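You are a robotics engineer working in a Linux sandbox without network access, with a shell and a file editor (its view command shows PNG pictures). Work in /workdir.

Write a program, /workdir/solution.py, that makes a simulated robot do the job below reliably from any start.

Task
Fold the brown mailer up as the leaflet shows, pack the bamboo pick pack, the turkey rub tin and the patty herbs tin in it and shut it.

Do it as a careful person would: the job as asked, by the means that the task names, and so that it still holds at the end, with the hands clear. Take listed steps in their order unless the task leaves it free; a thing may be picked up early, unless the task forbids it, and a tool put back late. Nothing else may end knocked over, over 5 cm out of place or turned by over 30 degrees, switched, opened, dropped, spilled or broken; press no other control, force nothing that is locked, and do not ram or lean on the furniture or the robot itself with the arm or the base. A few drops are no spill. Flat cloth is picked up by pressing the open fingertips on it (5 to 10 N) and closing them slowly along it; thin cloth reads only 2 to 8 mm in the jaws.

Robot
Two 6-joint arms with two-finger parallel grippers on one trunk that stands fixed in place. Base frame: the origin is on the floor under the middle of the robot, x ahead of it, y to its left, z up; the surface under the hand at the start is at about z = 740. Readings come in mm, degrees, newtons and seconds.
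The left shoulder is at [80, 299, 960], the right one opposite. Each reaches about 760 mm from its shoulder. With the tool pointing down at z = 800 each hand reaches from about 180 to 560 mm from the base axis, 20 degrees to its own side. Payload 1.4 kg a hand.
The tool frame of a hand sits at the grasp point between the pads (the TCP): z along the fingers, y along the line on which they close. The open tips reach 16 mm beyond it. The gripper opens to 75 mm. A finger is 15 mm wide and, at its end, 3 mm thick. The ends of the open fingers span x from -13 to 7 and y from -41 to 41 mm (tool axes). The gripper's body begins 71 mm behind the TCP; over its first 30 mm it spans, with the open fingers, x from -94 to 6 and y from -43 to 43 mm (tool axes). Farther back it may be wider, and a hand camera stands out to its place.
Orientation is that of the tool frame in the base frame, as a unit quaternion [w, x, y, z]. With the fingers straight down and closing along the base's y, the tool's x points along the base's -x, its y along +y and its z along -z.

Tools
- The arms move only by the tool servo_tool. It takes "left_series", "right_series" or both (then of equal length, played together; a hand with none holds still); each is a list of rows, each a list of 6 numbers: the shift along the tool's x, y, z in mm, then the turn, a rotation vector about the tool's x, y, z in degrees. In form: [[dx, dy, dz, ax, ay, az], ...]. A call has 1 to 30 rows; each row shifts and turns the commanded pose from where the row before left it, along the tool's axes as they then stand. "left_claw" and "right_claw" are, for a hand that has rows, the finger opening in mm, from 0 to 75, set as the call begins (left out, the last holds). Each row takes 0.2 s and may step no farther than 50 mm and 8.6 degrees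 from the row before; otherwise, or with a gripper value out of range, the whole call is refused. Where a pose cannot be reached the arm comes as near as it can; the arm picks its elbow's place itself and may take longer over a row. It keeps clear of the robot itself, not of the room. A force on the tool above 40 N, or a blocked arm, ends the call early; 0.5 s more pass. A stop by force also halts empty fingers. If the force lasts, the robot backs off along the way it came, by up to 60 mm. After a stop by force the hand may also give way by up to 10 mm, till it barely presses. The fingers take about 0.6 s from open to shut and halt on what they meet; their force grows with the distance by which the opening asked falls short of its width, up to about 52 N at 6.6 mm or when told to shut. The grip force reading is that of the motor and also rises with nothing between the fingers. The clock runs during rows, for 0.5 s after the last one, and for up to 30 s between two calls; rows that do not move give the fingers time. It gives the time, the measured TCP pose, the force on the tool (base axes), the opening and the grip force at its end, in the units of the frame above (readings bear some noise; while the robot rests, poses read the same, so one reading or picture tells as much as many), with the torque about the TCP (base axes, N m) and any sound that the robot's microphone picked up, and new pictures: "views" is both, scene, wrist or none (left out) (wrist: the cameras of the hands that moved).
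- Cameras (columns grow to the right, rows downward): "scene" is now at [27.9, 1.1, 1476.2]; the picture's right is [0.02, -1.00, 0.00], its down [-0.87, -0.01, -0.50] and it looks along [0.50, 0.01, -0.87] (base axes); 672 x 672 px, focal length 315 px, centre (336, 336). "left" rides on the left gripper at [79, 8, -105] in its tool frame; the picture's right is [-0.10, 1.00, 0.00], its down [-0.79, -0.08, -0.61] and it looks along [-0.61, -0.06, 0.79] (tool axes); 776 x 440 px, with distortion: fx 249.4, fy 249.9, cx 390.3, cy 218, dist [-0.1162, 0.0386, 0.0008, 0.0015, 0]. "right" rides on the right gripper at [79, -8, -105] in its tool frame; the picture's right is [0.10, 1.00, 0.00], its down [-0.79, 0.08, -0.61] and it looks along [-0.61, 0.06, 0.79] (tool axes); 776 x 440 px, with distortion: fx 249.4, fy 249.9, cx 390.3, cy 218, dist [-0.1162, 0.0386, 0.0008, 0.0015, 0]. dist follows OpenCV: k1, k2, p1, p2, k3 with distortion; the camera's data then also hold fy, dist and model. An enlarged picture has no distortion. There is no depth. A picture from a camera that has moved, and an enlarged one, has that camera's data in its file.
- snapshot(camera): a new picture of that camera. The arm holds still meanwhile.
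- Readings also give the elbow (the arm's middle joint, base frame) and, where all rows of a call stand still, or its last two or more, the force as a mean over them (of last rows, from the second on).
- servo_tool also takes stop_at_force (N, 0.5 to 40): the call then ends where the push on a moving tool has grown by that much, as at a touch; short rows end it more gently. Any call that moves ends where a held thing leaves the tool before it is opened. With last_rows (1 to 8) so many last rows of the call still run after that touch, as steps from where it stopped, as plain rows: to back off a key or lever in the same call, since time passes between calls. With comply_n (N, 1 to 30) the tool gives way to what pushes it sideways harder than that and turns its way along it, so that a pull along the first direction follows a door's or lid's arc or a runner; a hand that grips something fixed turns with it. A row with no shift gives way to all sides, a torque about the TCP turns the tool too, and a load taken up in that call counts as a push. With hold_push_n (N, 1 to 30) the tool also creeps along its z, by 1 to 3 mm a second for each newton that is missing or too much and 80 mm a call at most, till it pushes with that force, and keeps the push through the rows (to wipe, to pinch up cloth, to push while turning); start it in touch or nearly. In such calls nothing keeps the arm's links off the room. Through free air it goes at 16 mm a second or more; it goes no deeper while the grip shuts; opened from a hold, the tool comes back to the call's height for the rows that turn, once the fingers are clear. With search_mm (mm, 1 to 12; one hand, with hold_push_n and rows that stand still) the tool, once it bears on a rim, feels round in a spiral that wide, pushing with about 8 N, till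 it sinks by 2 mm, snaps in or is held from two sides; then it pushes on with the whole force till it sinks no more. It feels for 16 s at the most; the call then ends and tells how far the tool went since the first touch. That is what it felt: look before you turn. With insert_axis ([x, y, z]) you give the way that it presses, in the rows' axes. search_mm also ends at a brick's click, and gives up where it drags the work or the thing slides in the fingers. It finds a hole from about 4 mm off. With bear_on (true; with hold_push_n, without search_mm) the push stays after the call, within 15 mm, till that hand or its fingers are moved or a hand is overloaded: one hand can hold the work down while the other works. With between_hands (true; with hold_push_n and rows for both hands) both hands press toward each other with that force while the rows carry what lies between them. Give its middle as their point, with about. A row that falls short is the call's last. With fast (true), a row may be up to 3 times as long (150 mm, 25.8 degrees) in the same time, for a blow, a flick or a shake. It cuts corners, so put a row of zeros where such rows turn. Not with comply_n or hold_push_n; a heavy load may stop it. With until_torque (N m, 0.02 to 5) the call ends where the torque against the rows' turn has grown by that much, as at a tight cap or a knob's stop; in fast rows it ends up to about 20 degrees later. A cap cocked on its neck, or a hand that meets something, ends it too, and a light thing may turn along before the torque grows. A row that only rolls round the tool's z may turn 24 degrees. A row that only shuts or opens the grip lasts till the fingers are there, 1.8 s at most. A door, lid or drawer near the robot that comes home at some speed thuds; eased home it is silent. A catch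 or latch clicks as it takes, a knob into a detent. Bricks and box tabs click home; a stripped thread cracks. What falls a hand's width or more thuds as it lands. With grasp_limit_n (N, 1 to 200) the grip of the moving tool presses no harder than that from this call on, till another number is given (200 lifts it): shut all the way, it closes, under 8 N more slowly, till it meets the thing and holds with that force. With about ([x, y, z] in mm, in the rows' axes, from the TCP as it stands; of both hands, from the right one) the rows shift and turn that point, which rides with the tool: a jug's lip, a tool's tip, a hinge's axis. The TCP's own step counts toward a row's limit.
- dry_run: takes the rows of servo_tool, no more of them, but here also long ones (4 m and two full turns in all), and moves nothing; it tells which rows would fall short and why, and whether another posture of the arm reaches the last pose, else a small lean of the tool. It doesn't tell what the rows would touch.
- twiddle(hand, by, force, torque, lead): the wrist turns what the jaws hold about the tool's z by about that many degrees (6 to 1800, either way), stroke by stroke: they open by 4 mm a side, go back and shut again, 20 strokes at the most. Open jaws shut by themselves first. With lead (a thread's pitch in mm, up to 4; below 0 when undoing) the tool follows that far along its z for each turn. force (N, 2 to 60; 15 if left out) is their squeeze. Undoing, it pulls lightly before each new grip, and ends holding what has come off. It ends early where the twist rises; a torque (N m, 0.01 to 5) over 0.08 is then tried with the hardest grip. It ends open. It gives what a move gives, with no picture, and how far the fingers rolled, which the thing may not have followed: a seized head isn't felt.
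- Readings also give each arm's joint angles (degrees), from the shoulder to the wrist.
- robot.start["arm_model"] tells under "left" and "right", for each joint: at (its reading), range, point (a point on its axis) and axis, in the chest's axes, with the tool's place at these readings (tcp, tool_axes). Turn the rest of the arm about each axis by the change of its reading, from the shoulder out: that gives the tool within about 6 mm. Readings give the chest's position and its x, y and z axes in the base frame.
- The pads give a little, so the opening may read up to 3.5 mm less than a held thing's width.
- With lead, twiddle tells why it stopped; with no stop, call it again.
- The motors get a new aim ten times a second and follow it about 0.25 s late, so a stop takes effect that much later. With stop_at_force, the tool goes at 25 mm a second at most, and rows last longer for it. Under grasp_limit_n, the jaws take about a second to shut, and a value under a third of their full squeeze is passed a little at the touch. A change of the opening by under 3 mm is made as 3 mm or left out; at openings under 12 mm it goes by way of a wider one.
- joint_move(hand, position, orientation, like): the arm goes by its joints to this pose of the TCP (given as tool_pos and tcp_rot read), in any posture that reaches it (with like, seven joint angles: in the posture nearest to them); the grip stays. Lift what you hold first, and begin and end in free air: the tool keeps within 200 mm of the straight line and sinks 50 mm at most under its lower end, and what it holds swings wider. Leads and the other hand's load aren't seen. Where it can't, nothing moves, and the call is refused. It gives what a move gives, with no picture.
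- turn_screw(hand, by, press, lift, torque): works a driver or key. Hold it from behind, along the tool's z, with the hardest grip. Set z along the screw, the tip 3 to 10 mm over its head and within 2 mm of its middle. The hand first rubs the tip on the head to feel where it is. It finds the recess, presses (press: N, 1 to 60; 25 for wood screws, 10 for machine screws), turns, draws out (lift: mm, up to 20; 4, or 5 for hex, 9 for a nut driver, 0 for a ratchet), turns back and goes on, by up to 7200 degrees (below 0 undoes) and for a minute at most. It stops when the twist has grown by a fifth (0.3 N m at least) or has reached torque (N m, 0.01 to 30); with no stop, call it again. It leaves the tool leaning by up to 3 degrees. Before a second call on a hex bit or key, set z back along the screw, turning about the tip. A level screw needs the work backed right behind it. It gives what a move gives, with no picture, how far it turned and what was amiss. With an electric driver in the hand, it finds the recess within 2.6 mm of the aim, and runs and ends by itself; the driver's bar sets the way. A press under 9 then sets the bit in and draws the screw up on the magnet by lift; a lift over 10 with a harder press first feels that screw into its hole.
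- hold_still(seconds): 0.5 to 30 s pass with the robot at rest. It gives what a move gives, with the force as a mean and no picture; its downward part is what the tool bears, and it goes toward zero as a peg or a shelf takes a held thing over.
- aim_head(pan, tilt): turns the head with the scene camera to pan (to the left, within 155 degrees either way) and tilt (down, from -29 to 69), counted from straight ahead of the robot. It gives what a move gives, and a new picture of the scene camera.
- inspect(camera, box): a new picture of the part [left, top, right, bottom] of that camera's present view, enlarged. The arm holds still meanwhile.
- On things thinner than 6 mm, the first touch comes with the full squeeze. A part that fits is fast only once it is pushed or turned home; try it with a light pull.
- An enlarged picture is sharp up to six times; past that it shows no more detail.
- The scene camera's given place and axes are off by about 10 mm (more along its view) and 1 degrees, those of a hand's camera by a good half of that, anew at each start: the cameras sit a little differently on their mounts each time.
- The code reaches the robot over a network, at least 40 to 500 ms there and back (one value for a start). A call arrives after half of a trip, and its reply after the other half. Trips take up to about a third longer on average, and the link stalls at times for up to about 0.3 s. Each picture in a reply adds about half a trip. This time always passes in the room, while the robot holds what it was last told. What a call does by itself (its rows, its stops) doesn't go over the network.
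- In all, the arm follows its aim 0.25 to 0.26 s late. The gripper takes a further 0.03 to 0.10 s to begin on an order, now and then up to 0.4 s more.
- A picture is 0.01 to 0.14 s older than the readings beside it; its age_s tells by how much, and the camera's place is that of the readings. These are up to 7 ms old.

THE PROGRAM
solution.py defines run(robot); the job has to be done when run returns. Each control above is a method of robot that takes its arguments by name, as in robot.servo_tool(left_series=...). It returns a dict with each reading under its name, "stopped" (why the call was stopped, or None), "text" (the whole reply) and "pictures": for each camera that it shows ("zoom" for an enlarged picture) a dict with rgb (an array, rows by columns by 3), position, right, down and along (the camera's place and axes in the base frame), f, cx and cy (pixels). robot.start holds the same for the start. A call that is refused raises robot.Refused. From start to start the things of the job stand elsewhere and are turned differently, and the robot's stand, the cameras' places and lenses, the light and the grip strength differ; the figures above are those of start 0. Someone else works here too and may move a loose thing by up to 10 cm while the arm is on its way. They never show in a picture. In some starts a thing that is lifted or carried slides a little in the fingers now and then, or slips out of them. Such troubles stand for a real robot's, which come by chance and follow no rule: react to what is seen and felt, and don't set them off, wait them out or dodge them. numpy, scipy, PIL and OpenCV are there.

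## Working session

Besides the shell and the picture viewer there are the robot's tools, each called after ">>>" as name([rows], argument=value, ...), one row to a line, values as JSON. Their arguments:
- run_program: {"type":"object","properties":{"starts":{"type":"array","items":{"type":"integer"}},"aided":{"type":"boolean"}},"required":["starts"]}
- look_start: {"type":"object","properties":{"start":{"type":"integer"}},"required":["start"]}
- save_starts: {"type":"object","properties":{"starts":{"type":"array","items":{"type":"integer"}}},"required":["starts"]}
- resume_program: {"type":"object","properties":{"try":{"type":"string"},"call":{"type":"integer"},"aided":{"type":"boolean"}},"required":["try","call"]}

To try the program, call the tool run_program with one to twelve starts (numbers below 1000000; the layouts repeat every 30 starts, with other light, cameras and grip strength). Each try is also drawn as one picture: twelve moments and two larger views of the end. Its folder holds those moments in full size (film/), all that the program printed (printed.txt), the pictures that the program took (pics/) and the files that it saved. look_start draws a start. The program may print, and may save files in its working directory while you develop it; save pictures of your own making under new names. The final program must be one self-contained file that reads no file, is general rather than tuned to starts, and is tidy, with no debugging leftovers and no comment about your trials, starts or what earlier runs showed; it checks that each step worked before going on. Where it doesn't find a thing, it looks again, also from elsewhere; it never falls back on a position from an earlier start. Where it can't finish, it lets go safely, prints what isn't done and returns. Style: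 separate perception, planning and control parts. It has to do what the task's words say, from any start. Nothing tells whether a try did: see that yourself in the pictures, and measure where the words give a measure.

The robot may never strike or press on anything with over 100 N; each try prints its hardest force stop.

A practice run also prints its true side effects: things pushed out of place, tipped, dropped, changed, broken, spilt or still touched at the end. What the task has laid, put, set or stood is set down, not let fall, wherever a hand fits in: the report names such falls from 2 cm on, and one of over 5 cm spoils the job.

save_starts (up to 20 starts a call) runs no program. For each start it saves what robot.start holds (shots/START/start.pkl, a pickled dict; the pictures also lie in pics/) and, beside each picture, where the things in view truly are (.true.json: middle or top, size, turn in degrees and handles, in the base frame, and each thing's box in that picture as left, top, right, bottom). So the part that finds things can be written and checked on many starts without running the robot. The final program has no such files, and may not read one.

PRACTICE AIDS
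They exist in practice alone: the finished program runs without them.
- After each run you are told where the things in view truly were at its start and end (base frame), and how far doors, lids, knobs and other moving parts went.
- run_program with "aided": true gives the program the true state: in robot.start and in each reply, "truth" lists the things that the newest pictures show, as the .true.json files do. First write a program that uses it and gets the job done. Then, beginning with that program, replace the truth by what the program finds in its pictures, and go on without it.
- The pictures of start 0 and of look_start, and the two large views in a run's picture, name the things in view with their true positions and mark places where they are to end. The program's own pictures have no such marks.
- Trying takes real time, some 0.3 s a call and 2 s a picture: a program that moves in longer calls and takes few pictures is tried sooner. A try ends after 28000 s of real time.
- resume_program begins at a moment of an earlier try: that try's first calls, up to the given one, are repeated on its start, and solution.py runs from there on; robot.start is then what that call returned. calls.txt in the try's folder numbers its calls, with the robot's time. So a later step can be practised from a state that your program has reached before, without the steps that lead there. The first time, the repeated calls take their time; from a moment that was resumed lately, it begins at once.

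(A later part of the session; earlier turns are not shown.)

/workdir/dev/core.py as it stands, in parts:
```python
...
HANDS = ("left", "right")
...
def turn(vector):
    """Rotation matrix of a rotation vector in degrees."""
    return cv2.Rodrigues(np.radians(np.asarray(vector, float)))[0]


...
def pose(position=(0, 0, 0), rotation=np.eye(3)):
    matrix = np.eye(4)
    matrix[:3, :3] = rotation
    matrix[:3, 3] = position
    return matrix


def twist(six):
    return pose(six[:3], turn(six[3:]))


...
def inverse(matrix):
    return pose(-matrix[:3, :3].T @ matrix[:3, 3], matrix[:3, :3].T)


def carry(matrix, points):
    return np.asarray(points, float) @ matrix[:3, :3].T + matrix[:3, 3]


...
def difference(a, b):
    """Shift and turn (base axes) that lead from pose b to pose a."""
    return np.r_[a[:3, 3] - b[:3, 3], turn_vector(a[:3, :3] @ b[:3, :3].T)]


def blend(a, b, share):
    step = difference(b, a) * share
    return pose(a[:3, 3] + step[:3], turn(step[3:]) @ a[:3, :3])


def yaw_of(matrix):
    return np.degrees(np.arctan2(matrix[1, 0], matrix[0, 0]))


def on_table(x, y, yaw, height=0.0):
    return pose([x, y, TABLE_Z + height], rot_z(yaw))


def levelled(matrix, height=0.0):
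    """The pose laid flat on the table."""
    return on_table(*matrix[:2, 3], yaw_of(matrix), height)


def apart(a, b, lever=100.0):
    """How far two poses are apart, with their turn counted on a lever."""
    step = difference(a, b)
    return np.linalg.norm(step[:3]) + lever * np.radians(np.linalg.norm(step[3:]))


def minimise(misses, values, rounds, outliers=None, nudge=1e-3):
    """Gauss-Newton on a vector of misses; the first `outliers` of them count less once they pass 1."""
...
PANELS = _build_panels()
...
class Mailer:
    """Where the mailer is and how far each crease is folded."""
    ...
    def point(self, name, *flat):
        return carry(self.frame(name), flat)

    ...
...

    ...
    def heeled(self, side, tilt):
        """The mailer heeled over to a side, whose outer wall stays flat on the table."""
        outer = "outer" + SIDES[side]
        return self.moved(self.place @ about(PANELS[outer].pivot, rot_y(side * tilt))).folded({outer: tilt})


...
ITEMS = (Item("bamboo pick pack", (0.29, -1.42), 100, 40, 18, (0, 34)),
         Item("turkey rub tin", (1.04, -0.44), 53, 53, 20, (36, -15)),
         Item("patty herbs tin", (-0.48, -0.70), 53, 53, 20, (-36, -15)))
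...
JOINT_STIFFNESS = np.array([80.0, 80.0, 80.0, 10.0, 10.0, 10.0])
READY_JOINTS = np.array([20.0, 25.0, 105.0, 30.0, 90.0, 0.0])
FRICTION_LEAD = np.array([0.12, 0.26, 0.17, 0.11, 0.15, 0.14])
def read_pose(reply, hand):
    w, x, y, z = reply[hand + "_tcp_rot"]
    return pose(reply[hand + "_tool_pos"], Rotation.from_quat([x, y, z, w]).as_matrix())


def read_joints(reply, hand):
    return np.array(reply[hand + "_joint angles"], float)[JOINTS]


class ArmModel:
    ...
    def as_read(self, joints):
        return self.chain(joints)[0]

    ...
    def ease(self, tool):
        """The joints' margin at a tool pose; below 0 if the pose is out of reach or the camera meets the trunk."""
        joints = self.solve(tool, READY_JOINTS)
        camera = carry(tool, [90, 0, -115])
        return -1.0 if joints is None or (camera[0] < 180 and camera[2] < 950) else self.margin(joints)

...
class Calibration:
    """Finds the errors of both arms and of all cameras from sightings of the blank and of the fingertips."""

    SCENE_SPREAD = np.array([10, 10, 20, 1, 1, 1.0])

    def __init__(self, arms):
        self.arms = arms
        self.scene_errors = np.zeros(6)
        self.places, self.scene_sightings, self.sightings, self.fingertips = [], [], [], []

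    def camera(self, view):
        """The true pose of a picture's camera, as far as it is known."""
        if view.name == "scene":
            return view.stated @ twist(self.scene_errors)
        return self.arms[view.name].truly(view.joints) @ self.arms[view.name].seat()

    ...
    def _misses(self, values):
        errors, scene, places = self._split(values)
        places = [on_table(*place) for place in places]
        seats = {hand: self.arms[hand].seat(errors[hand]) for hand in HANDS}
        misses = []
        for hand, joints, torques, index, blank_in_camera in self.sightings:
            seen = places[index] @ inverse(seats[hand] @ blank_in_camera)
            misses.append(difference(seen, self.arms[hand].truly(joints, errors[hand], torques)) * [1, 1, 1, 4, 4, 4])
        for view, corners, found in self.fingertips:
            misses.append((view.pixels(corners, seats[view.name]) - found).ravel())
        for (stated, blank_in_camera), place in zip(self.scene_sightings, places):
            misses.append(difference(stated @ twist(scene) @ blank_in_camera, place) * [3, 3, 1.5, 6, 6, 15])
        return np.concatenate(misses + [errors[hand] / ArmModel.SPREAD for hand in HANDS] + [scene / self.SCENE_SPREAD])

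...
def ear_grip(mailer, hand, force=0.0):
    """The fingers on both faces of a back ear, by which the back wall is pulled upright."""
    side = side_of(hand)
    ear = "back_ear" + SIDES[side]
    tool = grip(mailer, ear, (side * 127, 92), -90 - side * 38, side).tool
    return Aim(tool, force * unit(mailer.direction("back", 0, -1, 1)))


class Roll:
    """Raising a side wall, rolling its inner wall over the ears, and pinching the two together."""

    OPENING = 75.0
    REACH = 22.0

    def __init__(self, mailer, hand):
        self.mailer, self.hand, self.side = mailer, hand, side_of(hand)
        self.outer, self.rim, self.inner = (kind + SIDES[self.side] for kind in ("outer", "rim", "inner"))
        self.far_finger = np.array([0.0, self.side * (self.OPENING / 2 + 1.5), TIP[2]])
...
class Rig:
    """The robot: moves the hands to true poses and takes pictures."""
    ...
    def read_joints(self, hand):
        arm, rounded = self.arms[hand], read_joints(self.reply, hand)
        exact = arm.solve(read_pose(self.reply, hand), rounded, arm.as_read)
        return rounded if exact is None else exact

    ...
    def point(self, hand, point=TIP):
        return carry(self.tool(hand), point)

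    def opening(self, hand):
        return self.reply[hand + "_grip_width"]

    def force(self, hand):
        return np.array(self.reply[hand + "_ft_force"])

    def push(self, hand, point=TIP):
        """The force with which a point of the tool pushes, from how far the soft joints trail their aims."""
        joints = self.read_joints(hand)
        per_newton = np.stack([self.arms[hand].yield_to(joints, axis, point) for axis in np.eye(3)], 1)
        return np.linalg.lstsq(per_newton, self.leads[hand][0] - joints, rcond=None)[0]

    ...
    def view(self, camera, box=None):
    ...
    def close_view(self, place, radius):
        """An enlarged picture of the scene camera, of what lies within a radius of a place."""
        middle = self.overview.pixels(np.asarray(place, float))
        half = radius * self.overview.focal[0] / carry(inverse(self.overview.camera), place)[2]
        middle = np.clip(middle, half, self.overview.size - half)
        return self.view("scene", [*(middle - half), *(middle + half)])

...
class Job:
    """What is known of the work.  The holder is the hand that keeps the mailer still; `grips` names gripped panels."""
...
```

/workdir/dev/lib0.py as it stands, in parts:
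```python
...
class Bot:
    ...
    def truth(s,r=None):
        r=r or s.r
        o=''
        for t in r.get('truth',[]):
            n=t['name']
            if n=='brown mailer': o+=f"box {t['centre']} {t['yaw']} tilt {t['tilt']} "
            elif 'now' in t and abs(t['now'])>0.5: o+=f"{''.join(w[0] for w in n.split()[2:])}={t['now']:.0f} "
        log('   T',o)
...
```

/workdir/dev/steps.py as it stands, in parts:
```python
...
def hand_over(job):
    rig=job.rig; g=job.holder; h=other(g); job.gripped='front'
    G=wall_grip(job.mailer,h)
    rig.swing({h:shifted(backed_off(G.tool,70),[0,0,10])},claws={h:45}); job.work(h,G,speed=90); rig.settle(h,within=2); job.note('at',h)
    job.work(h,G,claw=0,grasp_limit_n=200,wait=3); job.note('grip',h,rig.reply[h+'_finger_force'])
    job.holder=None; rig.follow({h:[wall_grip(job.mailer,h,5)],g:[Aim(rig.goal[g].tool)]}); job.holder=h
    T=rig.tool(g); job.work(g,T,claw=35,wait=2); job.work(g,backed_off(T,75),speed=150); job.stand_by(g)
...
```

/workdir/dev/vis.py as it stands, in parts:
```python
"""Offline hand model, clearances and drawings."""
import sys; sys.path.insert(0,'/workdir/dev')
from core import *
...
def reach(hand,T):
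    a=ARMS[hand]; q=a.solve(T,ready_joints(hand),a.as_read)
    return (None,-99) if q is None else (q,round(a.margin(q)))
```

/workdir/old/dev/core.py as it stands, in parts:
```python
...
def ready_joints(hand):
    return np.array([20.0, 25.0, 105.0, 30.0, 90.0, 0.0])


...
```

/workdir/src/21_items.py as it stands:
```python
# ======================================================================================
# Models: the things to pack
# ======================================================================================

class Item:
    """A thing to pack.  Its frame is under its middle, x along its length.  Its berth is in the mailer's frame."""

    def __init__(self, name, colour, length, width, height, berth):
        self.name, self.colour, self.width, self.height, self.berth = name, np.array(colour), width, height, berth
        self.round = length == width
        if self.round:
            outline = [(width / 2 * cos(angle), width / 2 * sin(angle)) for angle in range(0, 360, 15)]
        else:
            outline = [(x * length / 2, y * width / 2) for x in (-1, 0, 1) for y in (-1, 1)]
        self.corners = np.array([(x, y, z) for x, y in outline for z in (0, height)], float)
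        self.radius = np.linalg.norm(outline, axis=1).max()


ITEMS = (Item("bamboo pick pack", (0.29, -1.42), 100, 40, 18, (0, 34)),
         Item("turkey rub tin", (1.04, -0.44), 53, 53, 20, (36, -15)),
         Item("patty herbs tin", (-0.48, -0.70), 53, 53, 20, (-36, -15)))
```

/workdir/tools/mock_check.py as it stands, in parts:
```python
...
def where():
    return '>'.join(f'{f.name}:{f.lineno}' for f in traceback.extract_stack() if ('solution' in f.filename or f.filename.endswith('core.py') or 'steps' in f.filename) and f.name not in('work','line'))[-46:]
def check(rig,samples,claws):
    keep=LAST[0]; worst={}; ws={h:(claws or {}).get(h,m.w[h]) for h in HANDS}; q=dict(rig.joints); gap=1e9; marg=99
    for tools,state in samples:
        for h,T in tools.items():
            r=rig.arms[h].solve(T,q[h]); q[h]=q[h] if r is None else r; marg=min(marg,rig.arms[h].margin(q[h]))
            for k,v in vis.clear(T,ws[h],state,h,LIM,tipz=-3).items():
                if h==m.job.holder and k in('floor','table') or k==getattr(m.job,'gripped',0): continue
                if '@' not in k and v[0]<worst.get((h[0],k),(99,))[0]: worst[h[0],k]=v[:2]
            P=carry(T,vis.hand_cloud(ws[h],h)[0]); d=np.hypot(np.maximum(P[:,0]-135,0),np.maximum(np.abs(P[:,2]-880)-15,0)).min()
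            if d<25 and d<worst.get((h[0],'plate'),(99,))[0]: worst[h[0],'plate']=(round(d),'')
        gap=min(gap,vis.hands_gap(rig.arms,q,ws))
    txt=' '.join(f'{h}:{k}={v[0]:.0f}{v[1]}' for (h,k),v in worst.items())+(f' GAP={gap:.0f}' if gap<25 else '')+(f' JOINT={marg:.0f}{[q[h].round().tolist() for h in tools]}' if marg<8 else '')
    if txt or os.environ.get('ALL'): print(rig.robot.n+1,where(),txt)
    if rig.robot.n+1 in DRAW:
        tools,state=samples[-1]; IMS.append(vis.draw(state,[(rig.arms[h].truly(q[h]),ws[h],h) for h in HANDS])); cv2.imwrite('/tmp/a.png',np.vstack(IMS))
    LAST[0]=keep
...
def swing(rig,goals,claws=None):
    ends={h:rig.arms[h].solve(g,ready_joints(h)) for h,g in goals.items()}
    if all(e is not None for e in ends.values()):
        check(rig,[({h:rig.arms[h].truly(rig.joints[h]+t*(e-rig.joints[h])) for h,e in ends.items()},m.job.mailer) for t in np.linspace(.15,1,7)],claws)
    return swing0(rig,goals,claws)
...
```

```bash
    mailer, start = job.mailer, job.mailer.angles["back"]
    hold = WingHold(mailer, rig.tool("left"))
    rig.swing({"right": backed_off(back_press(mailer, start, gap=15).tool, 50)})
    job.work("right", back_press(mailer, start, gap=15), back_press(mailer, start), speed=90)
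    force = min(28, rig.strongest("right", DOWN, TIP))
    rig.follow({"right": [back_press(mailer, *press) for press in ((142, 8), (148, 15), (153, force))],
                "left": [hold.aim(mailer, *state) for state in ((142, 3, -10, 2), (148, 0, -12, 1), (153, -4, -12, 0))]},
               speed=60, wait=15)
    rig.follow({"right": [back_press(mailer, 153, force)], "left": [hold.aim(mailer, 153, -34, -6, push=-3)]}, speed=60)
    rig.follow({"right": [back_press(mailer, 148, 3), back_press(mailer, 132, gap=15)],
                "left": [hold.aim(mailer, 148, -22, -6, 1), hold.aim(mailer, 132, -10, -4, 1.5)]}, speed=90)
    rig.line("right", backed_off(rig.goal["right"].tool, 70), speed=200)
    job.stand_by("right")
    job.work("left", hold.aim(mailer, 112, -10, 0, 1), hold.aim(mailer, 98, -10, 4, 0.5))
    job.expect({"back": 98, "lid": -10, "wing-": 4})
    return hold


def offer_front_wall(job, hold):
    """The left hand rocks the mailer back, so that the front wall comes off the table; the right one takes it."""
    rig = job.rig
    mailer = job.mailer.moved(job.layout.at(10, -20, 27))
    job.work("left", hold.aim(mailer, 75, -10, 10, 1), hold.aim(mailer, 50, -10, 18, 1.5), speed=80)
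    job.mailer = mailer.folded({"back": 73, "wing-": 18}).rocked(22)
    job.look()
    tilt = job.mailer.tilt()
    job.expect({"front": 40 - tilt})
    aim = wall_grip(job.mailer, "right")
    rig.swing({"right": backed_off(aim.tool, 60)}, claws={"right": 72})
    job.work("right", aim, speed=80)
    job.pinch("right", aim, "front")
    tool = rig.tool("left")
    del job.grips["left"]
    job.work("left", tool, claw=30, wait=2)
    job.work("left", shifted(tool, job.mailer.direction("wing-", -50, 0, 0)), speed=150)
    job.park("left")


def raise_front_wall(job):
    tilt, mailer = job.mailer.tilt(), job.mailer.moved(job.layout.at(yaw=9))
    states = [(tilt, 40, 0), (tilt / 2, 50, 2), (0, 58, 3.5), (0, 80, 3.5), (0, 100, 3.5), (0, 80, 10)]
    job.work("right", *[wall_grip(mailer.rocked(rock).folded({"front": slope - rock}), "right", weight)
                        for rock, slope, weight in states], speed=70)
    job.mailer, job.holder = mailer.folded({"front": 80, "back": 85, "wing-": 10}), "right"
    job.look()


def fold_long_walls(job):
    job.look()
    take_flat_wing(job)
    raise_back_wall(job)
    offer_front_wall(job, overfold_back_wall(job))
    raise_front_wall(job)


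# ======================================================================================
# Steps: the ears and the side walls, with one hand on the front wall
# ======================================================================================

def hold_front_wall(job, hand):
    """Makes a hand the holder, by the front wall; the other one lets go."""
    rig = job.rig
    if job.holder == hand:
        return
    if job.holder is None:
        job.look()
    aim = wall_grip(job.mailer, hand)
    rig.swing({hand: raised(backed_off(aim.tool, 70), 10)}, claws={hand: 45})
    job.work(hand, aim, speed=90)
    rig.settle(hand, within=2)
    job.pinch(hand, aim, "front")
    former, job.holder = job.holder, hand
    rig.follow({hand: [wall_grip(job.mailer, hand, 5)], **({former: [rig.goal[former].tool]} if former else {})})
    if former:
        job.let_go(former, opening=35)
        job.stand_by(former)


def carry_to(job, place, front):
    """The holder slides the mailer to a place and sets the front wall's angle."""
    hand, before = job.holder, job.mailer
    job.mailer = before.moved(place).folded({"front": front})
    job.rig.line(hand, wall_grip(before, hand, 2), wall_grip(job.mailer, hand, 2), wall_grip(job.mailer, hand, 10), speed=60)
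    job.look()


def fold_ear(job, hand, wall):
    rig, end, rest = job.rig, 155, 82
    sweep = ear_sweep(job.mailer.folded({"back": max(job.mailer.angles["back"], 76)}), hand, wall)
    force = job.push_through(sweep, end)
    for _ in range(3):
        lag = sweep.lag(end, rig.tool(hand))
        if lag < 3:
            break
        force += min(lag, 15) * 0.13
        job.work(hand, sweep.aim(end, force), speed=80)
    clear = sweep.aim(rest, gap=12)
    job.work(hand, *[sweep.aim(rest + share * (end - rest), 0.6 * share * force) for share in (0.8, 0.6, 0.4, 0.2, 0)],
             clear, backed_off(clear.tool, 70), speed=120)
    job.expect({sweep.crease: rest})
    job.stand_by(hand)
    job.look()


def fold_ears(job, hand):
    hold_front_wall(job, other(hand))
    place = job.layout.at(yaw=9 * outward(hand))
    if apart(job.mailer.place, place) > 20:
        carry_to(job, place, 80)
    for wall in ("front", "back"):
        ear = f"{wall}_ear{SIDES[side_of(hand)]}"
        for _ in range(3):
            if job.mailer.angles[ear] < 65:
                fold_ear(job, hand, wall)
        if job.mailer.angles[ear] < 65:
            raise Trouble(f"the {hand} {wall} ear doesn't stay in")


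def heel(job, tilt=45):
    """The holder heels the mailer over, so that the far side wall comes off the table by a finger's breadth."""
    rig, hand, lean = job.rig, job.holder, outward(job.holder)
    rig.line(hand, wall_grip(job.mailer.folded({"front": 80}), hand))
    mailer = job.mailer.folded({"front": 80}).moved(job.layout.at(-5, 40 * lean, -5 * lean))
    rig.line(hand, *[heeling(mailer, hand, angle, 2.6 * min(angle / 15, 1)) for angle in np.linspace(0, tilt, 5)], speed=100)
    job.mailer = mailer.folded({"outer" + SIDES[lean]: 17, "front": 91}).moved(job.layout.at())
    rig.line(hand, *[heeling(mailer, hand, angle, 0.06 * max(angle - 20, 0)) for angle in np.linspace(tilt, 0, 5)[1:]],
             wall_grip(job.mailer.folded({"front": 80}), hand, 2), wall_grip(job.mailer, hand, 10), speed=100)
    job.look()


def pull_back_wall_up(job, hand):
    """Pulls the back wall upright by its ear: an ear that stands too high would keep the side wall from rolling in."""
    mailer, ear = job.mailer, "back_ear" + SIDES[side_of(hand)]
    aim, upright = ear_grip(mailer, hand), mailer.folded({"back": 92, ear: 88})
    job.rig.swing({hand: backed_off(aim.tool, 70)}, claws={hand: 40})
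    job.work(hand, aim, speed=90)
    job.pinch(hand, aim, ear, force=20)
    job.work(hand, ear_grip(upright.folded({"back": (92 + mailer.angles["back"]) / 2}), hand, 1), ear_grip(upright, hand, 4), speed=60)
    del job.grips[hand]
    job.work(hand, ear_grip(upright, hand, 2), claw=30, grasp_limit_n=200, wait=3)
    job.work(hand, ear_grip(upright, hand), backed_off(ear_grip(upright, hand).tool, 70), speed=150)
    job.mailer = upright.folded({"back": 86})
    job.stand_by(hand)
    job.look()


def roll_side_wall(job, hand):
    """Raises a side wall, rolls it over the ears and presses its tabs into their slots."""
    rig, roll = job.rig, Roll(job.mailer, hand)
    start = job.mailer.angles[roll.outer]
    rig.swing({hand: backed_off(roll.raising(start, gap=30).tool, 30)}, claws={hand: 0})
    job.work(hand, roll.raising(start, gap=25), roll.raising(start, gap=3), speed=90)
    job.work(hand, *[roll.raising(angle, 1.8 * min((angle - start) / 20, 1)) for angle in np.linspace(start, 90, 7)[1:]], speed=80)
    job.work(hand, roll.rolling(45), claw=WIDE_OPEN, wait=2)
    job.work(hand, *[roll.rolling(angle) for angle in (60, 75, 90, 105, 120, 130)], speed=60)
    job.work(hand, roll.straddling(30, 3), claw=40, speed=60, wait=2)
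    job.work(hand, roll.straddling(24, 2), claw=25, speed=30, wait=1)
    job.work(hand, roll.straddling(30, -1), claw=0, speed=20, wait=5)
    latched = rig.heard("click")
    job.work(hand, roll.straddling(28), claw=0, grasp_limit_n=5, wait=3)
    for height, force in ((22, 9), (16, 14)):
        if not (latched or rig.heard("click")):
            job.work(hand, roll.straddling(height, force), wait=3)
    latched = latched or rig.heard("click")
    job.work(hand, roll.straddling(22), claw=35, grasp_limit_n=200, wait=3)
    job.work(hand, backed_off(roll.straddling(22).tool, 20), roll.straddling(95), speed=150)
    job.expect({kind + SIDES[roll.side]: 90 for kind in ("outer", "rim", "inner", "front_ear", "back_ear")})
    job.stand_by(hand)
    job.look()
    if not latched:
        raise Trouble(f"the tabs of the {hand} side wall did not click home")


def fold_side(job, hand):
    hold_front_wall(job, other(hand))
    outer = "outer" + SIDES[side_of(hand)]
    for tilt in (45, 55):
        if job.mailer.angles[outer] < 10:
            job.park(hand)
            heel(job, tilt)
    if job.mailer.angles[outer] < 10:
        raise Trouble(f"the {hand} side wall doesn't come off the table")
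    if job.mailer.angles["back"] < 85:
        pull_back_wall_up(job, hand)
    roll_side_wall(job, hand)


E
cat > src/66_pack.py <<'E'
# ======================================================================================
# Steps: packing
# ======================================================================================

GENTLE_GRIP = 10.0


def set_box_free(job):
    hand = job.holder
    if hand is not None:
        job.rig.line(hand, wall_grip(job.mailer.folded({"front": 88}), hand))
        job.let_go(hand)
    job.park(*HANDS)
    job.look()


def pick_up(job, item):
    """Takes an item off the table.  Gives the hand that has it."""
    rig = job.rig
    job.find_items([item])
    for _ in range(6):
        if not job.layout.is_handy(item, job.places):
            stow(job, item, job.mailer.point("floor", 0, 0, 0))
            continue
        hand = hand_for(job.places[item])
        rig.swing({hand: raised(item_pick(rig.arms[hand], item, job.places) @ item_seat(item), 45)}, claws={hand: WIDE_OPEN})
        if item_in_view(job, hand, item) < 15:
            break
        job.park(hand)
        job.find_items([item])
    else:
        raise Trouble(f"the {item.name} could not be reached")
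    tool = item_pick(rig.arms[hand], item, job.places) @ item_seat(item)
    rig.line(hand, raised(tool, 24))
    rig.settle(hand, within=2)
    rig.line(hand, tool, speed=60)
    job.grips[hand] = item.name
    rig.line(hand, tool, claw=0, grasp_limit_n=GENTLE_GRIP, wait=7)
    rig.line(hand, raised(tool, 26), speed=60)
    check_held(job, hand, item)
    return hand


def check_held(job, hand, item):
    if not -6 < job.rig.opening(hand) - item.width < 4:
        raise Trouble(f"the {item.name} is not in the hand")


def put_in(job, item, hand):
    rig, seat = job.rig, item_seat(item)
    rig.line(hand, item_way_in(job.mailer, item, hand)[0] @ seat)
    check_held(job, hand, item)
    job.look()
    way = [frame @ seat for frame in item_way_in(job.mailer, item, hand)]
    rig.line(hand, *way[:4])
    check_held(job, hand, item)
    rig.settle(hand, within=1.5)
    rig.line(hand, *way[4:], speed=40)
    del job.grips[hand]
    rig.line(hand, way[-1], claw=item.width + 9, grasp_limit_n=200, wait=2)
    if item.round:
        rig.line(hand, backed_off(way[-1], 95))
    else:
        rig.line(hand, raised(way[-1], 32))
        rig.line(hand, raised(way[-1], 32), claw=0, wait=2)
        front = item.berth[1] - item.width / 2 - 2
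        rig.line(hand, *[pack_push(job.mailer, hand, *spot) for spot in ((-32, 35), (-32, 11), (front, 11))], speed=50)
        rig.line(hand, *[pack_push(job.mailer, hand, *spot) for spot in ((-5, 12), (-15, 100))])
    job.stand_by(hand)
    job.park(hand)


def place_inside(job, item):
    """Where an item lies on the mailer's floor (in the mailer's frame), or None."""
    sighting = find_item(job.rig.close_view(job.mailer.point("floor", 0, 0, 20), 150), item, CARD)
    if sighting is None:
        return None
    place = inverse(job.mailer.place) @ sighting[0]
    return place if abs(place[0, 3]) < HALF_LENGTH and abs(place[1, 3]) < HALF_DEPTH else None


def pack(job, item):
    set_box_free(job)
    if place_inside(job, item) is None:
        put_in(job, item, pick_up(job, item))
        job.look()
        if place_inside(job, item) is None:
            raise Trouble(f"the {item.name} is not seen in the mailer")
    job.places.pop(item, None)


E
cat > src/68_shut.py <<'E'
# ======================================================================================
# Steps: the lid
# ======================================================================================

def clamp_lid(job, hand):
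    rig, fingers = job.rig, LidHand(hand)

    def open_clamp():
        return pose(fingers.clamp(job.mailer).tool[:3, 3], fingers.clamp(job.mailer.folded({"lid": -6})).tool[:3, :3])

    job.stand_by(hand)
    rig.swing({hand: backed_off(open_clamp(), 100)}, claws={hand: 55})
    rig.settle(hand, within=2)
    job.look()
    mailer = job.mailer
    job.work(hand, open_clamp(), speed=90)
    job.pinch(hand, fingers.clamp(mailer), "lid")
    job.expect({"lid": 12})
    job.work(hand, fingers.clamp(mailer, 5), fingers.clamp(job.mailer, 5), speed=60)
    job.holder = hand
    job.look()


def fold_wing(job, hand):
    """Rolls a wing on to the lid with one finger, and pinches both."""
    rig, fingers, mailer = job.rig, LidHand(hand), job.mailer
    start = mailer.angles[fingers.wing]
    ready = fingers.folding(mailer, start, gap=22)
    rig.swing({hand: backed_off(ready.tool, 40)}, claws={hand: WIDE_OPEN})
    job.work(hand, ready, fingers.folding(mailer, start, gap=6), speed=90)
    job.work(hand, *[fingers.folding(mailer, angle, 3.3 * min((angle - start) / 15, 1))
                     for angle in np.linspace(start, 130, 11)[1:]], speed=80)
    job.work(hand, fingers.pinching(mailer), claw=45, speed=40, wait=1)
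    job.pinch(hand, fingers.pinching(mailer), "lid", layers=2)
    job.expect({fingers.wing: 172})
    rig.follow({hand: [fingers.clamp(mailer, 4)], other(hand): [LidHand(other(hand)).clamp(mailer, 1)]})
    job.holder = hand
    job.look()


def let_go_of_lid(job, hand, opening, distance):
    tool, job.holder = job.rig.tool(hand), other(hand)
    job.work(hand, tool)
    del job.grips[hand]
    job.work(hand, tool, claw=opening, wait=2)
    job.work(hand, backed_off(LidHand(hand).clamp(job.mailer).tool, distance))


def lower_lid(job, angle):
    """Both hands lower the lid part of the way, and slide the mailer to where the right wrist can go on."""
    mailer, place = job.mailer, on_table(480, 0, -82)
    states = [mailer.moved(blend(mailer.place, place, share)).folded({"lid": (1 - share) * mailer.angles["lid"] + share * angle})
              for share in np.linspace(0, 1, 6)[1:]]
    job.rig.follow({hand: [LidHand(hand).clamp(state, 2.5) for state in states] for hand in HANDS}, speed=70)
    job.mailer = states[-1]
    job.look()


def tuck_in(job):
    """The left hand folds the tuck flap under the lid, and the right one lowers it behind the front wall."""
    rig, mailer = job.rig, job.mailer
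    force = job.push_through(tuck_sweep(mailer), 122, speed=70)
    states = [mailer.folded({"lid": angle}) for angle in np.linspace(mailer.angles["lid"], 66, 4)[1:]]
    pushes = [tuck_sweep(state).aim(122, force) for state in states]
    rig.follow({"left": pushes, "right": [LidHand("right").clamp(state, 5).against(push) for state, push in zip(states, pushes)]},
               speed=50)
    job.mailer = states[-1].folded({"tuck": 102})
    job.work("left", tuck_sweep(job.mailer).aim(108, 1), tuck_sweep(job.mailer).aim(100, gap=15), speed=70)
    job.look()


def press_lid_home(job):
    rig = job.rig
    job.work("left", raised(rig.goal["left"].tool, 55), lid_press(job.mailer, gap=15), lid_press(job.mailer, 2), speed=90)
    job.holder = None
    job.let_go("right", opening=16)
    job.stand_by("right")
    job.look()
    mailer = job.mailer
    rig.line("left", *[lid_press(mailer.folded({"lid": angle}), force) for angle, force in ((75, 4), (83, 5), (90, 7), (90, 12))],
             speed=50, wait=3)
    job.expect({"lid": 90, "tuck": 90, "wing+": 100, "wing-": 100})
    rig.line("left", lid_press(job.mailer), lid_press(job.mailer, gap=50), speed=80)
    job.park(*HANDS)
    job.look()


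def shut(job):
    clamp_lid(job, "left")
    job.stand_by("right")
    fold_wing(job, "right")
    let_go_of_lid(job, "left", 30, 95)
    fold_wing(job, "left")
    lower_lid(job, 53)
    let_go_of_lid(job, "left", 18, 60)
    job.expect({"wing-": 102})
    job.look()
    tuck_in(job)
    press_lid_home(job)
    if job.mailer.angles["lid"] < 85:
        raise Trouble("the lid doesn't stay shut")


E
cat > src/70_run.py <<'E'
# ======================================================================================
# The job
# ======================================================================================

STEPS = [
    ("calibrate the cameras", calibrate),
    ("find the things", survey),
    ("lay the mailer ready", make_room),
    ("calibrate at the place of work", calibrate),
    ("fold the back and front walls", fold_long_walls),
    ("fold the left ears", partial(fold_ears, hand="left")),
    ("fold the right ears", partial(fold_ears, hand="right")),
    ("fold the right side wall", partial(fold_side, hand="right")),
    ("fold the left side wall", partial(fold_side, hand="left")),
    *[("pack the " + item.name, partial(pack, item=item)) for item in ITEMS],
    ("shut the lid", shut),
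]
TRIES = 3


def let_go_of_all(job):
    for hand in sorted(HANDS, key=lambda hand: hand == job.holder):
        for move in (job.let_go, job.park):
            try:
                move(hand)
            except Trouble as trouble:
                print(f"While letting go: {trouble}")


def carry_out(job, name, step):
    """Tries a step till it works.  Gives whether it did."""
    for _ in range(TRIES):
        try:
            step(job)
            return True
        except Trouble as trouble:
            print(f"Trying to {name}: {trouble}")
            let_go_of_all(job)
    return False


def run(robot):
    job = Job(robot)
    for index, (name, step) in enumerate(STEPS):
        if not carry_out(job, name, step):
            print("Not done: " + "; ".join(name for name, _ in STEPS[index:]))
            return
    print("The mailer is folded, packed and shut.")
E
python3 - <<'E'
s=open('src/00_head.py').read().replace('import cached_property','import cached_property, partial'); open('src/00_head.py','w').write(s)
s=open('src/44_folds.py').read()
s=s.replace('''def wing_grip(mailer, back, wing, heading, push=0.0, weight=0.0, lid=None, depth=26):''','''BACK_WALL_ROLL = [(15, 42, 12), (30, 40, 2), (45, 35, -10), (60, 28, -20), (75, 20, -28), (90, 10, -33), (102, 3, -36)]


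def wing_grip(mailer, back, wing, heading, push=0.0, weight=0.0, depth=30):''').replace('np.clip(back / 4, 0, 5) if lid is None else lid','np.clip(back / 4, 0, 5)')
s=s.replace('def clamp(self, mailer, weight=0.0, out=0.0, ahead=0.0):','def clamp(self, mailer, weight=0.0):').replace('''        tool = shifted(tool, mailer.direction("lid", self.side * out, 0, ahead))\n''','')
s=s.replace('def pinching(self, mailer, ahead):','def pinching(self, mailer):').replace('self.clamp(mailer, ahead=ahead)','self.clamp(mailer)')
s=s.replace('def straddling(self, height, force=0.0, out=0.0):','def straddling(self, height, force=0.0):').replace('self.side * (95 + out)','self.side * 95')
open('src/44_folds.py','w').write(s)
s=open('src/20_mailer.py').read()
s=s.replace('''    def rocked(self, tilt):''','''    def tilt(self):
        return np.degrees(np.arcsin(-self.place[2, 1]))

    def rocked(self, tilt):''')
open('src/20_mailer.py','w').write(s)
E
python3 tools/build.py; python3 -c "
import sys; sys.path.insert(0,'dev'); import core"; grep -n "heard" runs/056_start14/log.txt | head; grep -n "'heard'" -r runs/05[5-6]*/log.txt | head -3; grep -n "rgb\|age" runs/056_start14/pics/286_zoom.json | head -3; cat runs/056_start14/pics/286_zoom.json | head -c 900
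```

```text
15:  sound 202 ['heard: click, click']
16:  202 press r off [ 1.6 -3.8  2.4] push [ -0.5   1.7 -11.7] w 9.2 ['stopped', 'text', 'time', 'chest position', 'chest axes', 'head pan, tilt', 'heard', 'truth', 'pictures'] t=354
41:  sound 230 ['heard: click, click']
42:  230 press l off [-0.7 -4.7 -0.2] push [ -0.1   1.1 -10.2] w 9.2 ['stopped', 'text', 'time', 'chest position', 'chest axes', 'head pan, tilt', 'heard', 'truth', 'pictures'] t=402
runs/056_start14/log.txt:16:  202 press r off [ 1.6 -3.8  2.4] push [ -0.5   1.7 -11.7] w 9.2 ['stopped', 'text', 'time', 'chest position', 'chest axes', 'head pan, tilt', 'heard', 'truth', 'pictures'] t=354
runs/056_start14/log.txt:42:  230 press l off [-0.7 -4.7 -0.2] push [ -0.1   1.1 -10.2] w 9.2 ['stopped', 'text', 'time', 'chest position', 'chest axes', 'head pan, tilt', 'heard', 'truth', 'pictures'] t=402
1:{"position": [32.7, -0.4, 1481.0], "right": [-0.0054, -1.0, 0.0], "down": [-0.8348, 0.0045, -0.5505], "along": [0.5505, -0.003, -0.8348], "f": 884.3, "cx": 336.0, "cy": 319.9, "age_s": 0.065}
{"position": [32.7, -0.4, 1481.0], "right": [-0.0054, -1.0, 0.0], "down": [-0.8348, 0.0045, -0.5505], "along": [0.5505, -0.003, -0.8348], "f": 884.3, "cx": 336.0, "cy": 319.9, "age_s": 0.065}
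```

```bash
cd /workdir; python3 - <<'E'
p='src/32_blank.py'; s=open(p).read()
s=s.replace('SCENE_SPREAD = np.array([10, 10, 20, 1, 1, 1.0])','SCENE_SPREAD = np.array([12, 10, 18, 1, 1, 1.0])')
s=s.replace('return view.stated @ twist(self.scene_errors)','return displaced(view.stated, self.scene_errors)').replace('difference(stated @ twist(scene) @ blank_in_camera','difference(displaced(stated, scene) @ blank_in_camera')
open(p,'w').write(s)
p='src/10_geometry.py'; s=open(p).read()
s=s.replace('''def blend(a, b, share):
    step = difference(b, a) * share
    return pose(a[:3, 3] + step[:3], turn(step[3:]) @ a[:3, :3])
''','''def displaced(matrix, step):
    """The pose after a shift and a turn (base axes) about its own origin."""
    return pose(matrix[:3, 3] + step[:3], turn(step[3:]) @ matrix[:3, :3])


def blend(a, b, share):
    return displaced(a, difference(b, a) * share)
''')
open(p,'w').write(s)
E
cat > dev/harness.py <<'E'
"""Development only: logging, truth, checkpoints, data set."""
import sys, os, time, pickle, glob, traceback, copy
import core
from core import *
np.set_printoptions(precision=1,suppress=True,linewidth=200)
MOCK=False; AIDED=True; WRISTS=True
LOG=open('log.txt','a'); T0=time.time()
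def log(*a): print(*a,file=LOG,flush=True)
core.print=log
class Wrap:
    def __init__(s,robot,n=0): s.r=robot; s.n=n; s.start=robot.start; s.Refused=robot.Refused; s.last=robot.start
    def __getattr__(s,k):
        def f(**kw):
            s.n+=1; r=getattr(s.r,k)(**kw); s.last=r
            sh=[q for q in r if 'out of reach' in q]
            if sh or r.get('stopped'): log('  !!',s.n,k,r.get('stopped'),[(q[:5],str(r[q])[:150]) for q in sh])
            if r.get('heard'): log('  sound',s.n,r['heard'])
            return r
        return f
NAMES={'front wall':'front','back wall':'back','lid':'lid','tuck flap':'tuck'}
for a,b in (('front ear','front_ear'),('back ear','back_ear'),('outer wall','outer'),('wall top','rim'),('inner wall','inner'),('lid wing','wing')):
    NAMES['right '+a]=b+'+'; NAMES['left '+a]=b+'-'
SHORT={n:(n[0]+'e'+n[-1] if 'ear' in n else n[0]+n[-1] if n[-1] in '+-' else n[0].upper()) for n in PANELS}
PIV={'wing':(87,172.8),'front_ear':(95,-88.8),'back_ear':(95,88.8),'rim':(161.2,0),'outer':(98.2,0),'inner':(168,0),'lid':(0,119.5),'tuck':(0,229),'back':(0,56.4),'front':(0,-56.4)}
def fmt(a): return ' '.join(f'{SHORT[k]}{v:.0f}' for k,v in a.items() if abs(v)>1.5)
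def true_mailer(things,old=None):
    """Mailer in the true base frame from a truth list."""
    ang={NAMES[t['name'][13:]]:t['now'] for t in things if 'now' in t}
    m=[t for t in things if t['name']=='brown mailer']
    place=on_table(*m[0]['centre'][:2],m[0]['yaw']) if m else old.place
    ml=Mailer(np.eye(4),{**(old.angles if old else {}),**ang}); src=[];dst=[]
    for t in things:
        n=NAMES.get(t['name'][13:])
        if not n: continue
        k=PANELS[n].parent; ok=True
        while k!='floor': ok&=k in ang; k=PANELS[k].parent
        if ok: p=PIV[n.rstrip('+-')]; src.append(ml.point(n,p[0]*(-1 if n[-1]=='-' else 1),p[1],1.4)); dst.append(t['pivot'])
    if m: src.append((0,0,1.4)); dst.append(m[0]['centre'])
    if len(src)>=3:
        v=minimise(lambda v:np.r_[(carry(place@twist(v),src)-dst).ravel(),v[3:]*.1],np.zeros(6),5); place=place@twist(v)
    if np.degrees(np.arccos(min(place[2,2],1)))<1.2 and place[2,3]<742: place=levelled(place)
    ml.place=place
    return ml,ang
def truth_text(r):
    o=''; ang={}
    for t in r.get('truth') or []:
        n=t['name']
        if n=='brown mailer': o=f"[{t['centre'][0]:.0f},{t['centre'][1]:.0f},{t['yaw']:.0f}"+(f" t{t['tilt']:.0f}" if t['tilt']>1 else '')+'] '+o
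        elif 'now' in t: ang[NAMES[n[13:]]]=t['now']
        elif 'centre' in t and JOB and JOB[0].step_name[:3] in ('lay','pac'): o+=f"{n[:3]}({t['centre'][0]:.0f},{t['centre'][1]:.0f},{t['centre'][2]:.0f}) "
    return o+fmt(ang)
JOB=[]; LAST_T=['']
def where():
    st=[f for f in traceback.extract_stack() if f.filename.endswith(('core.py','solution.py')) and f.name not in('work','line','follow','swing','run','carry_out','look','<genexpr>')]
    return '>'.join(f.name for f in st[-2:])+f':{st[-1].lineno}' if st else ''
play0=Rig._play
def play(rig,aims,claws=None,**k):
    try: play0(rig,aims,claws,**k)
    finally:
        if not MOCK:
            job=JOB[0]; I=job.mailer.place[:3,:3].T if job.mailer else np.eye(3); o=''
            for h in aims:
                g=rig.goal[h]; f=lambda v:','.join(f'{x:.0f}' for x in v)
                o+=f" {h[0]}<{f(I@(rig.point(h,g.point)-g.place()))}|{f(I@rig.push(h,g.point))}|{rig.opening(h):.1f}>"
            t=truth_text(rig.reply); log(rig.robot.n,where(),o,t if t!=LAST_T[0] else ''); LAST_T[0]=t
Rig._play=play
def slim(v):
    v=copy.copy(v); v.rgb=None; v.raw=cv2.imencode('.png',v.raw)[1]; return v
def fat(v):
    v.raw=cv2.imdecode(v.raw,1); v.rgb=cv2.GaussianBlur(v.raw.astype(np.float32),(0,0),0.8); return v
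def gauge_from(job,things):
    m=[t for t in things if t['name']=='brown mailer']
    if m: job.gauge=job.mailer.place@inverse(on_table(*m[0]['centre'][:2],m[0]['yaw'])); log('gauge',job.gauge[:2,3],f'{yaw_of(job.gauge):.2f}')
def aided_look(job):
    if MOCK: return
    rig=job.rig; things={}; views={}
    for name in (list(HANDS) if WRISTS else [])+['scene']:
        views[name]=rig.close_view(job.mailer.point('floor',0,40,40),300) if name=='scene' else rig.view(name)
        for t in rig.reply_of_picture.get('truth') or []: things[t['name']]=t
    ml,ang=true_mailer(list(things.values()),Mailer(inverse(job.gauge)@job.mailer.place,job.mailer.angles)); ml=Mailer(job.gauge@ml.place,ml.angles)
    record(job,views,ml,ang); prior=job.mailer; job.mailer=ml
    log(rig.robot.n,'LOOK',where(),ml.place[:2,3],f'{yaw_of(ml.place):.1f}',f'tilt {ml.tilt():.0f}' if abs(ml.tilt())>1 else '',fmt(ang),'| prior off',f'{apart(prior.place,ml.place):.0f}',f"t={rig.reply['time']:.0f} real={time.time()-T0:.0f}")
def record(job,views,ml,ang):
    rig=job.rig
    pickle.dump(dict(where=where(),step=job.step_name,views={k:slim(v) for k,v in views.items()},prior=job.mailer,truth=ml,known=list(ang),arms=rig.arms,
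        joints={h:rig.read_joints(h) for h in HANDS},openings={h:rig.opening(h) for h in HANDS},holder=job.holder,grips=dict(job.grips),front=job.layout.table.front),open(f'look_{rig.robot.n:03d}.pkl','wb'))
Rig.reply_of_picture=property(lambda rig:rig.robot.last)
def save(job,name):
    if MOCK: return
    rb=job.rig.robot; job.rig.robot=None
    pickle.dump((rb.n,job),open(f'ck_{name}.pkl','wb')); job.rig.robot=rb
def load(robot,run,start,name):
    n,job=pickle.load(open(f'/workdir/runs/{run:03d}_start{start}/ck_{name}.pkl','rb')); job.rig.robot=Wrap(robot,n); JOB[:]=[job]
    return job
def new_job(robot):
    job=Job(Wrap(robot)); JOB[:]=[job]; job.step_name=''; return job
def go(job,first=0,last=99,tries=None):
    if AIDED: Job.look=aided_look
    if tries: core.TRIES=tries
    for i,(name,step) in enumerate(core.STEPS):
        if not first<=i<=last: continue
        job.step_name=name; log(f'=== {i} {name} call {job.rig.robot.n}'); save(job,i)
        if not carry_out(job,name,step): log('FAILED',i,name); print('FAILED',i,name); return False
        if step is calibrate and not MOCK:
            c=job.rig.calibration; n=len(c.sightings); m=c._misses(np.concatenate([c.arms[h].errors for h in HANDS]+[c.scene_errors]+c.places))
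            log('cal',[s[0][0] for s in c.sightings].count('l'),'of',n,'tips',len(c.fingertips),'rms',np.sqrt((m[:6*n]**2).reshape(-1,6).mean(0)),'scene',c.scene_errors,m[6*n+4*len(c.fingertips):][:6*len(c.places)])
            gauge_from(job,job.rig.robot.last.get('truth') or [])
        if step is survey: log('front',job.layout.table.front,'home',job.layout.home,'flat',job.layout.flat[0,3],{i.name[:3]:p[:2,3] for i,p in job.places.items()})
    save(job,min(last+1,len(core.STEPS))); log('END call',job.rig.robot.n); return True
def quiet(f):
    def run(robot):
        try: f(robot)
        except Exception as e:
            log('EXC',[f'{os.path.basename(t.filename)}:{t.lineno}' for t in traceback.extract_tb(e.__traceback__)[1:]],repr(e)); print('EXC',repr(e))
            if MOCK: raise
    return run
E
cat >> src/21_items.py <<'E'
E
python3 - <<'E'
p='/workdir/src/21_items.py'; s=open(p).read()
open(p,'w').write(s)
p='/workdir/dev/harness.py'; s=open(p).read()
s=s.replace("def save(job,name):","Item.__reduce__=lambda s:(item_named,(s.name,))\ndef item_named(n): return next(i for i in ITEMS if i.name==n)\ndef save(job,name):")
open(p,'w').write(s)
p='/workdir/dev/vis.py'; s=open(p).read().replace('ready_joints(hand)','READY_JOINTS'); open(p,'w').write(s)
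p='/workdir/tools/mock_check.py'; s=open(p).read().replace('ready_joints(h)','READY_JOINTS').replace("k==getattr(m.job,'gripped',0)","k==m.job.grips.get(h)").replace("f.name not in('work','line'))[-46:]","f.name not in('work','line','carry_out','run'))[-60:]"); open(p,'w').write(s)
E
cat > tools/mock.py <<'E'
"""Runs the steps against a perfect kinematic robot without pictures. usage: mock.py layout first last ; env CHECK=1 for clearances"""
import sys,os,pickle,glob,json,traceback; sys.path.insert(0,'/workdir/dev'); os.chdir('/tmp'); open('log.txt','w')
import harness, core
from core import *
np.set_printoptions(precision=0,suppress=True)
FRONTS=[170,225,295,315,250,175,210,195,180,245,205,305,215,235,355,205,190,275,315,250,295,210,200,195,245,325,225,300,245,205]
class Mock:
    Refused=Exception; start=None
    def bind(s,job): s.job=job; s.rig=job.rig; s.T=dict(job.rig.sent); s.q={h:job.rig.read_joints(h) for h in HANDS}; s.w={h:job.rig.opening(h) for h in HANDS}; s.t=0
    def reply(s):
        r=dict(stopped=None,text='',time=s.t,pictures={})
        for h in HANDS:
            x,y,z,w=Rotation.from_matrix(s.T[h][:3,:3]).as_quat(); q=s.q[h]
            r.update({h+'_tool_pos':s.T[h][:3,3],h+'_tcp_rot':[w,x,y,z],h+'_joint angles':[q[0],q[1],0,*q[2:]],h+'_grip_width':s.w[h],h+'_ft_force':[0,0,0],h+'_finger_force':0})
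        return r
    def servo_tool(s,**k):
        for h in HANDS:
            for row in k.get(h+'_series',[]): assert np.linalg.norm(row[:3])<=50 and np.linalg.norm(row[3:])<=8.6,row
            s.w[h]=k.get(h+'_claw',s.w[h]); g=s.job.grips.get(h)
            if g and k.get(h+'_claw')==0: s.w[h]=next((i.width for i in ITEMS if i.name==g),3)
        for h in HANDS:
            if k.get(h+'_series'): s.q[h]=s.rig.joints[h]; s.T[h]=s.rig.arms[h].as_read(s.q[h])
        s.t+=.7+.2*max(len(k.get(h+'_series',[])) for h in HANDS)
        r=s.reply()
        if k.get('grasp_limit_n')==5: r['heard']='click'
        return r
    def hold_still(s,**k): return s.reply()
    def snapshot(s,camera,box=None):
        p=dict(rgb=np.zeros((8,8,3),np.uint8),position=[0,0,1500],right=[0,-1,0],down=[-1,0,0],along=[0,0,-1],f=300,cx=4,cy=4); r=s.reply(); r['pictures']={camera:p,'zoom':p}; return r
    inspect=snapshot
class FakeTable:
    def __init__(s,front): s.front=front
    def room(s,p): p=np.atleast_2d(p); return np.maximum(np.minimum(np.hypot(np.maximum(s.front+455-p[:,0],0),np.maximum(np.abs(p[:,1])-230,0)),520-np.abs(p[:,1])),0)
m=Mock(); harness.MOCK=True
if os.environ.get('CHECK'): exec(open('/workdir/tools/mock_check.py').read())
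def one(s,first,last):
    m.start=pickle.load(open(f'/workdir/shots/{s}/start.pkl','rb')); job=harness.new_job(m); m.bind(job); tr={}
    for f in glob.glob(f'/workdir/shots/{s}/pics/*.true.json'): tr.update({t['name']:t for t in json.load(open(f))['things']})
    P=lambda n:on_table(*tr[n]['centre'][:2],tr[n]['yaw'])
    job.mailer=Mailer(P('brown mailer')); job.places={i:P(i.name) for i in ITEMS}; packed=set(); out=[]
    Job.find_blank=Job.find_items=lambda *a:None; core.item_in_view=lambda *a:0; core.Table=lambda *a:FakeTable(FRONTS[s]); Rig.look_over=lambda r:None
    core.place_inside=lambda job,i:np.eye(4) if i in packed else packed.add(i)
    Calibration.add_round=lambda c,p,sc,v:(c.places.append([*p[:2,3],yaw_of(p)]),out.append(f'cal{len(v)}'),9)[2]
    def slide(job,starts,move,f):
        slide0(job,starts,move,f)
        if len(starts)==2: job.mailer=Mailer(move@job.mailer.place); p=job.mailer.place; out.append(f'B{p[:2,3]}{yaw_of(p):.0f}')
        else: out.append(f'i{carry(move,list(starts.values())[0])[:2]}')
    Job.slide=slide
    core.print=lambda t:out.append(t)
    harness.go(job,first,last,tries=1); print(s,round(m.t),'s',job.rig.robot.n,'calls',*out)
slide0=Job.slide
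for s in (range(30) if sys.argv[1]=='all' else map(int,sys.argv[1].split(','))): one(s,int(sys.argv[2]),int(sys.argv[3]))
E
python3 tools/build.py; time python3 tools/mock.py all 0 3
```

```text
FAILED 2 lay the mailer ready
FAILED 2 lay the mailer ready
real	0m30.128s
user	0m29.779s
sys	0m0.083s
```

```bash
cd /workdir; sed -i "s/    harness.go(job,first,last,tries=1); print(s,/    harness.go(job,first,last,tries=1); sys.stdout.write(' '.join(map(str,(s,/; s/'calls',\*out)$/'calls',*out)))+'\\\\n')/" tools/mock.py; tail -4 tools/mock.py; python3 tools/mock.py all 0 3
```

```text
    core.print=lambda t:out.append(t)
    harness.go(job,first,last,tries=1); sys.stdout.write(' '.join(map(str,(s,round(m.t),'s',job.rig.robot.n,'calls',*out)))+'\n')
slide0=Job.slide
for s in (range(30) if sys.argv[1]=='all' else map(int,sys.argv[1].split(','))): one(s,int(sys.argv[2]),int(sys.argv[3]))
0 170 s 95 calls cal12 i[ 319. -419.] i[322. 392.] B[364.  36.]-144 B[300.   0.]-90 B[315.  -0.]-90 cal14
1 151 s 84 calls cal10 i[422. 392.] i[316. 392.] B[363. -25.]-56 B[370.  -0.]-90 cal14
2 163 s 90 calls cal13 i[506. 392.] i[372. 392.] i[ 444. -419.] B[420.   0.]-90 cal14
3 145 s 83 calls cal13 i[ 434. -419.] i[512. 392.] B[420.   0.]-90 cal14
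4 159 s 88 calls cal12 i[432. 392.] i[326. 392.] B[387.  39.]-150 B[395.   0.]-90 cal14
5 184 s 102 calls cal12 i[ 324. -419.] i[356. 392.] i[506. 392.] B[342.  31.]-134 B[300.   0.]-90 B[315.   0.]-90 cal14
6 162 s 89 calls cal9 i[ 329. -444.] i[512. 392.] i[392. 392.] B[325.  -0.]-90 B[355.   0.]-90 cal14
7 146 s 81 calls cal12 i[422. 392.] i[316. 392.] B[340.  -0.]-90 cal14
8 134 s 76 calls cal13 i[ 434. -419.] B[315.   0.]-90 cal14
9 144 s 81 calls cal12 i[ 439. -419.] B[360.   0.]-90 B[390.   0.]-90 cal14
10 155 s 92 calls cal14 i[ 414. -419.] i[326. 392.] i[462. 392.] B[335.   0.]-90 cal14
11 156 s 90 calls cal13 i[502. 392.] i[ 439. -419.] i[382. 392.] B[420.  -0.]-90 cal14
FAILED 2 lay the mailer ready
12 84 s 51 calls cal13 i[ 334. -419.] i[412. 392.] Trying to lay the mailer ready: there is no room for the turkey rub tin While letting go: the right hand can't reach [ 270. -400. 1056.]
13 145 s 85 calls cal14 i[ 444. -419.] i[326. 392.] B[365.  -0.]-90 cal14
FAILED 2 lay the mailer ready
14 75 s 42 calls cal12 i[506. 392.] Trying to lay the mailer ready: there is no room for the turkey rub tin While letting go: the right hand can't reach [ 270. -400. 1056.]
15 156 s 84 calls cal10 i[ 444. -419.] B[376. -44.]14 B[382. -35.]-38 B[335.   0.]-90 cal14
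16 200 s 113 calls cal14 i[ 369. -419.] i[506. 392.] i[402. 392.] B[378. -43.]17 B[383. -36.]-37 B[305.   0.]-90 B[335.   0.]-90 cal14
17 162 s 92 calls cal14 i[ 439. -419.] i[366. 392.] i[502. 392.] B[420.  -0.]-90 cal14
18 156 s 90 calls cal13 i[512. 392.] i[ 434. -419.] i[406. 392.] B[420.   0.]-90 cal14
19 168 s 95 calls cal12 i[342. 392.] i[506. 392.] i[ 444. -419.] B[365.   0.]-90 B[395.   0.]-90 cal14
20 169 s 93 calls cal11 i[ 444. -419.] i[506. 392.] i[402. 392.] B[390.  -0.]-90 B[420.   0.]-90 cal14
21 168 s 97 calls cal13 i[512. 392.] i[ 329. -419.] i[406. 392.] B[325.   0.]-90 B[355.   0.]-90 cal14
22 160 s 92 calls cal14 i[ 334. -419.] i[472. 392.] B[341.  30.]-132 B[345.  -0.]-90 cal14
23 171 s 95 calls cal12 i[ 329. -419.] i[466. 392.] i[316. 392.] B[310.   0.]-90 B[340.   0.]-90 cal14
24 187 s 104 calls cal13 i[ 439. -419.] i[366. 392.] i[502. 392.] B[437. -45.]3 B[404. -33.]-44 B[375.   0.]-90 cal14
25 143 s 79 calls cal11 i[506. 416.] i[ 444. -419.] B[420.   0.]-90 cal14
26 159 s 88 calls cal12 i[376. 392.] i[482. 392.] B[379. -27.]-53 B[355.  -0.]-90 cal14
27 172 s 95 calls cal12 i[ 434. -419.] i[482. 392.] i[376. 392.] B[390.   0.]-90 B[420.   0.]-90 cal14
28 150 s 82 calls cal9 i[502. 392.] i[322. 392.] B[399. -27.]-54 B[375.   0.]-90 cal14
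29 158 s 88 calls cal12 i[326. 392.] i[ 324. -419.] B[320.   0.]-90 B[350.  -0.]-90 cal14
```

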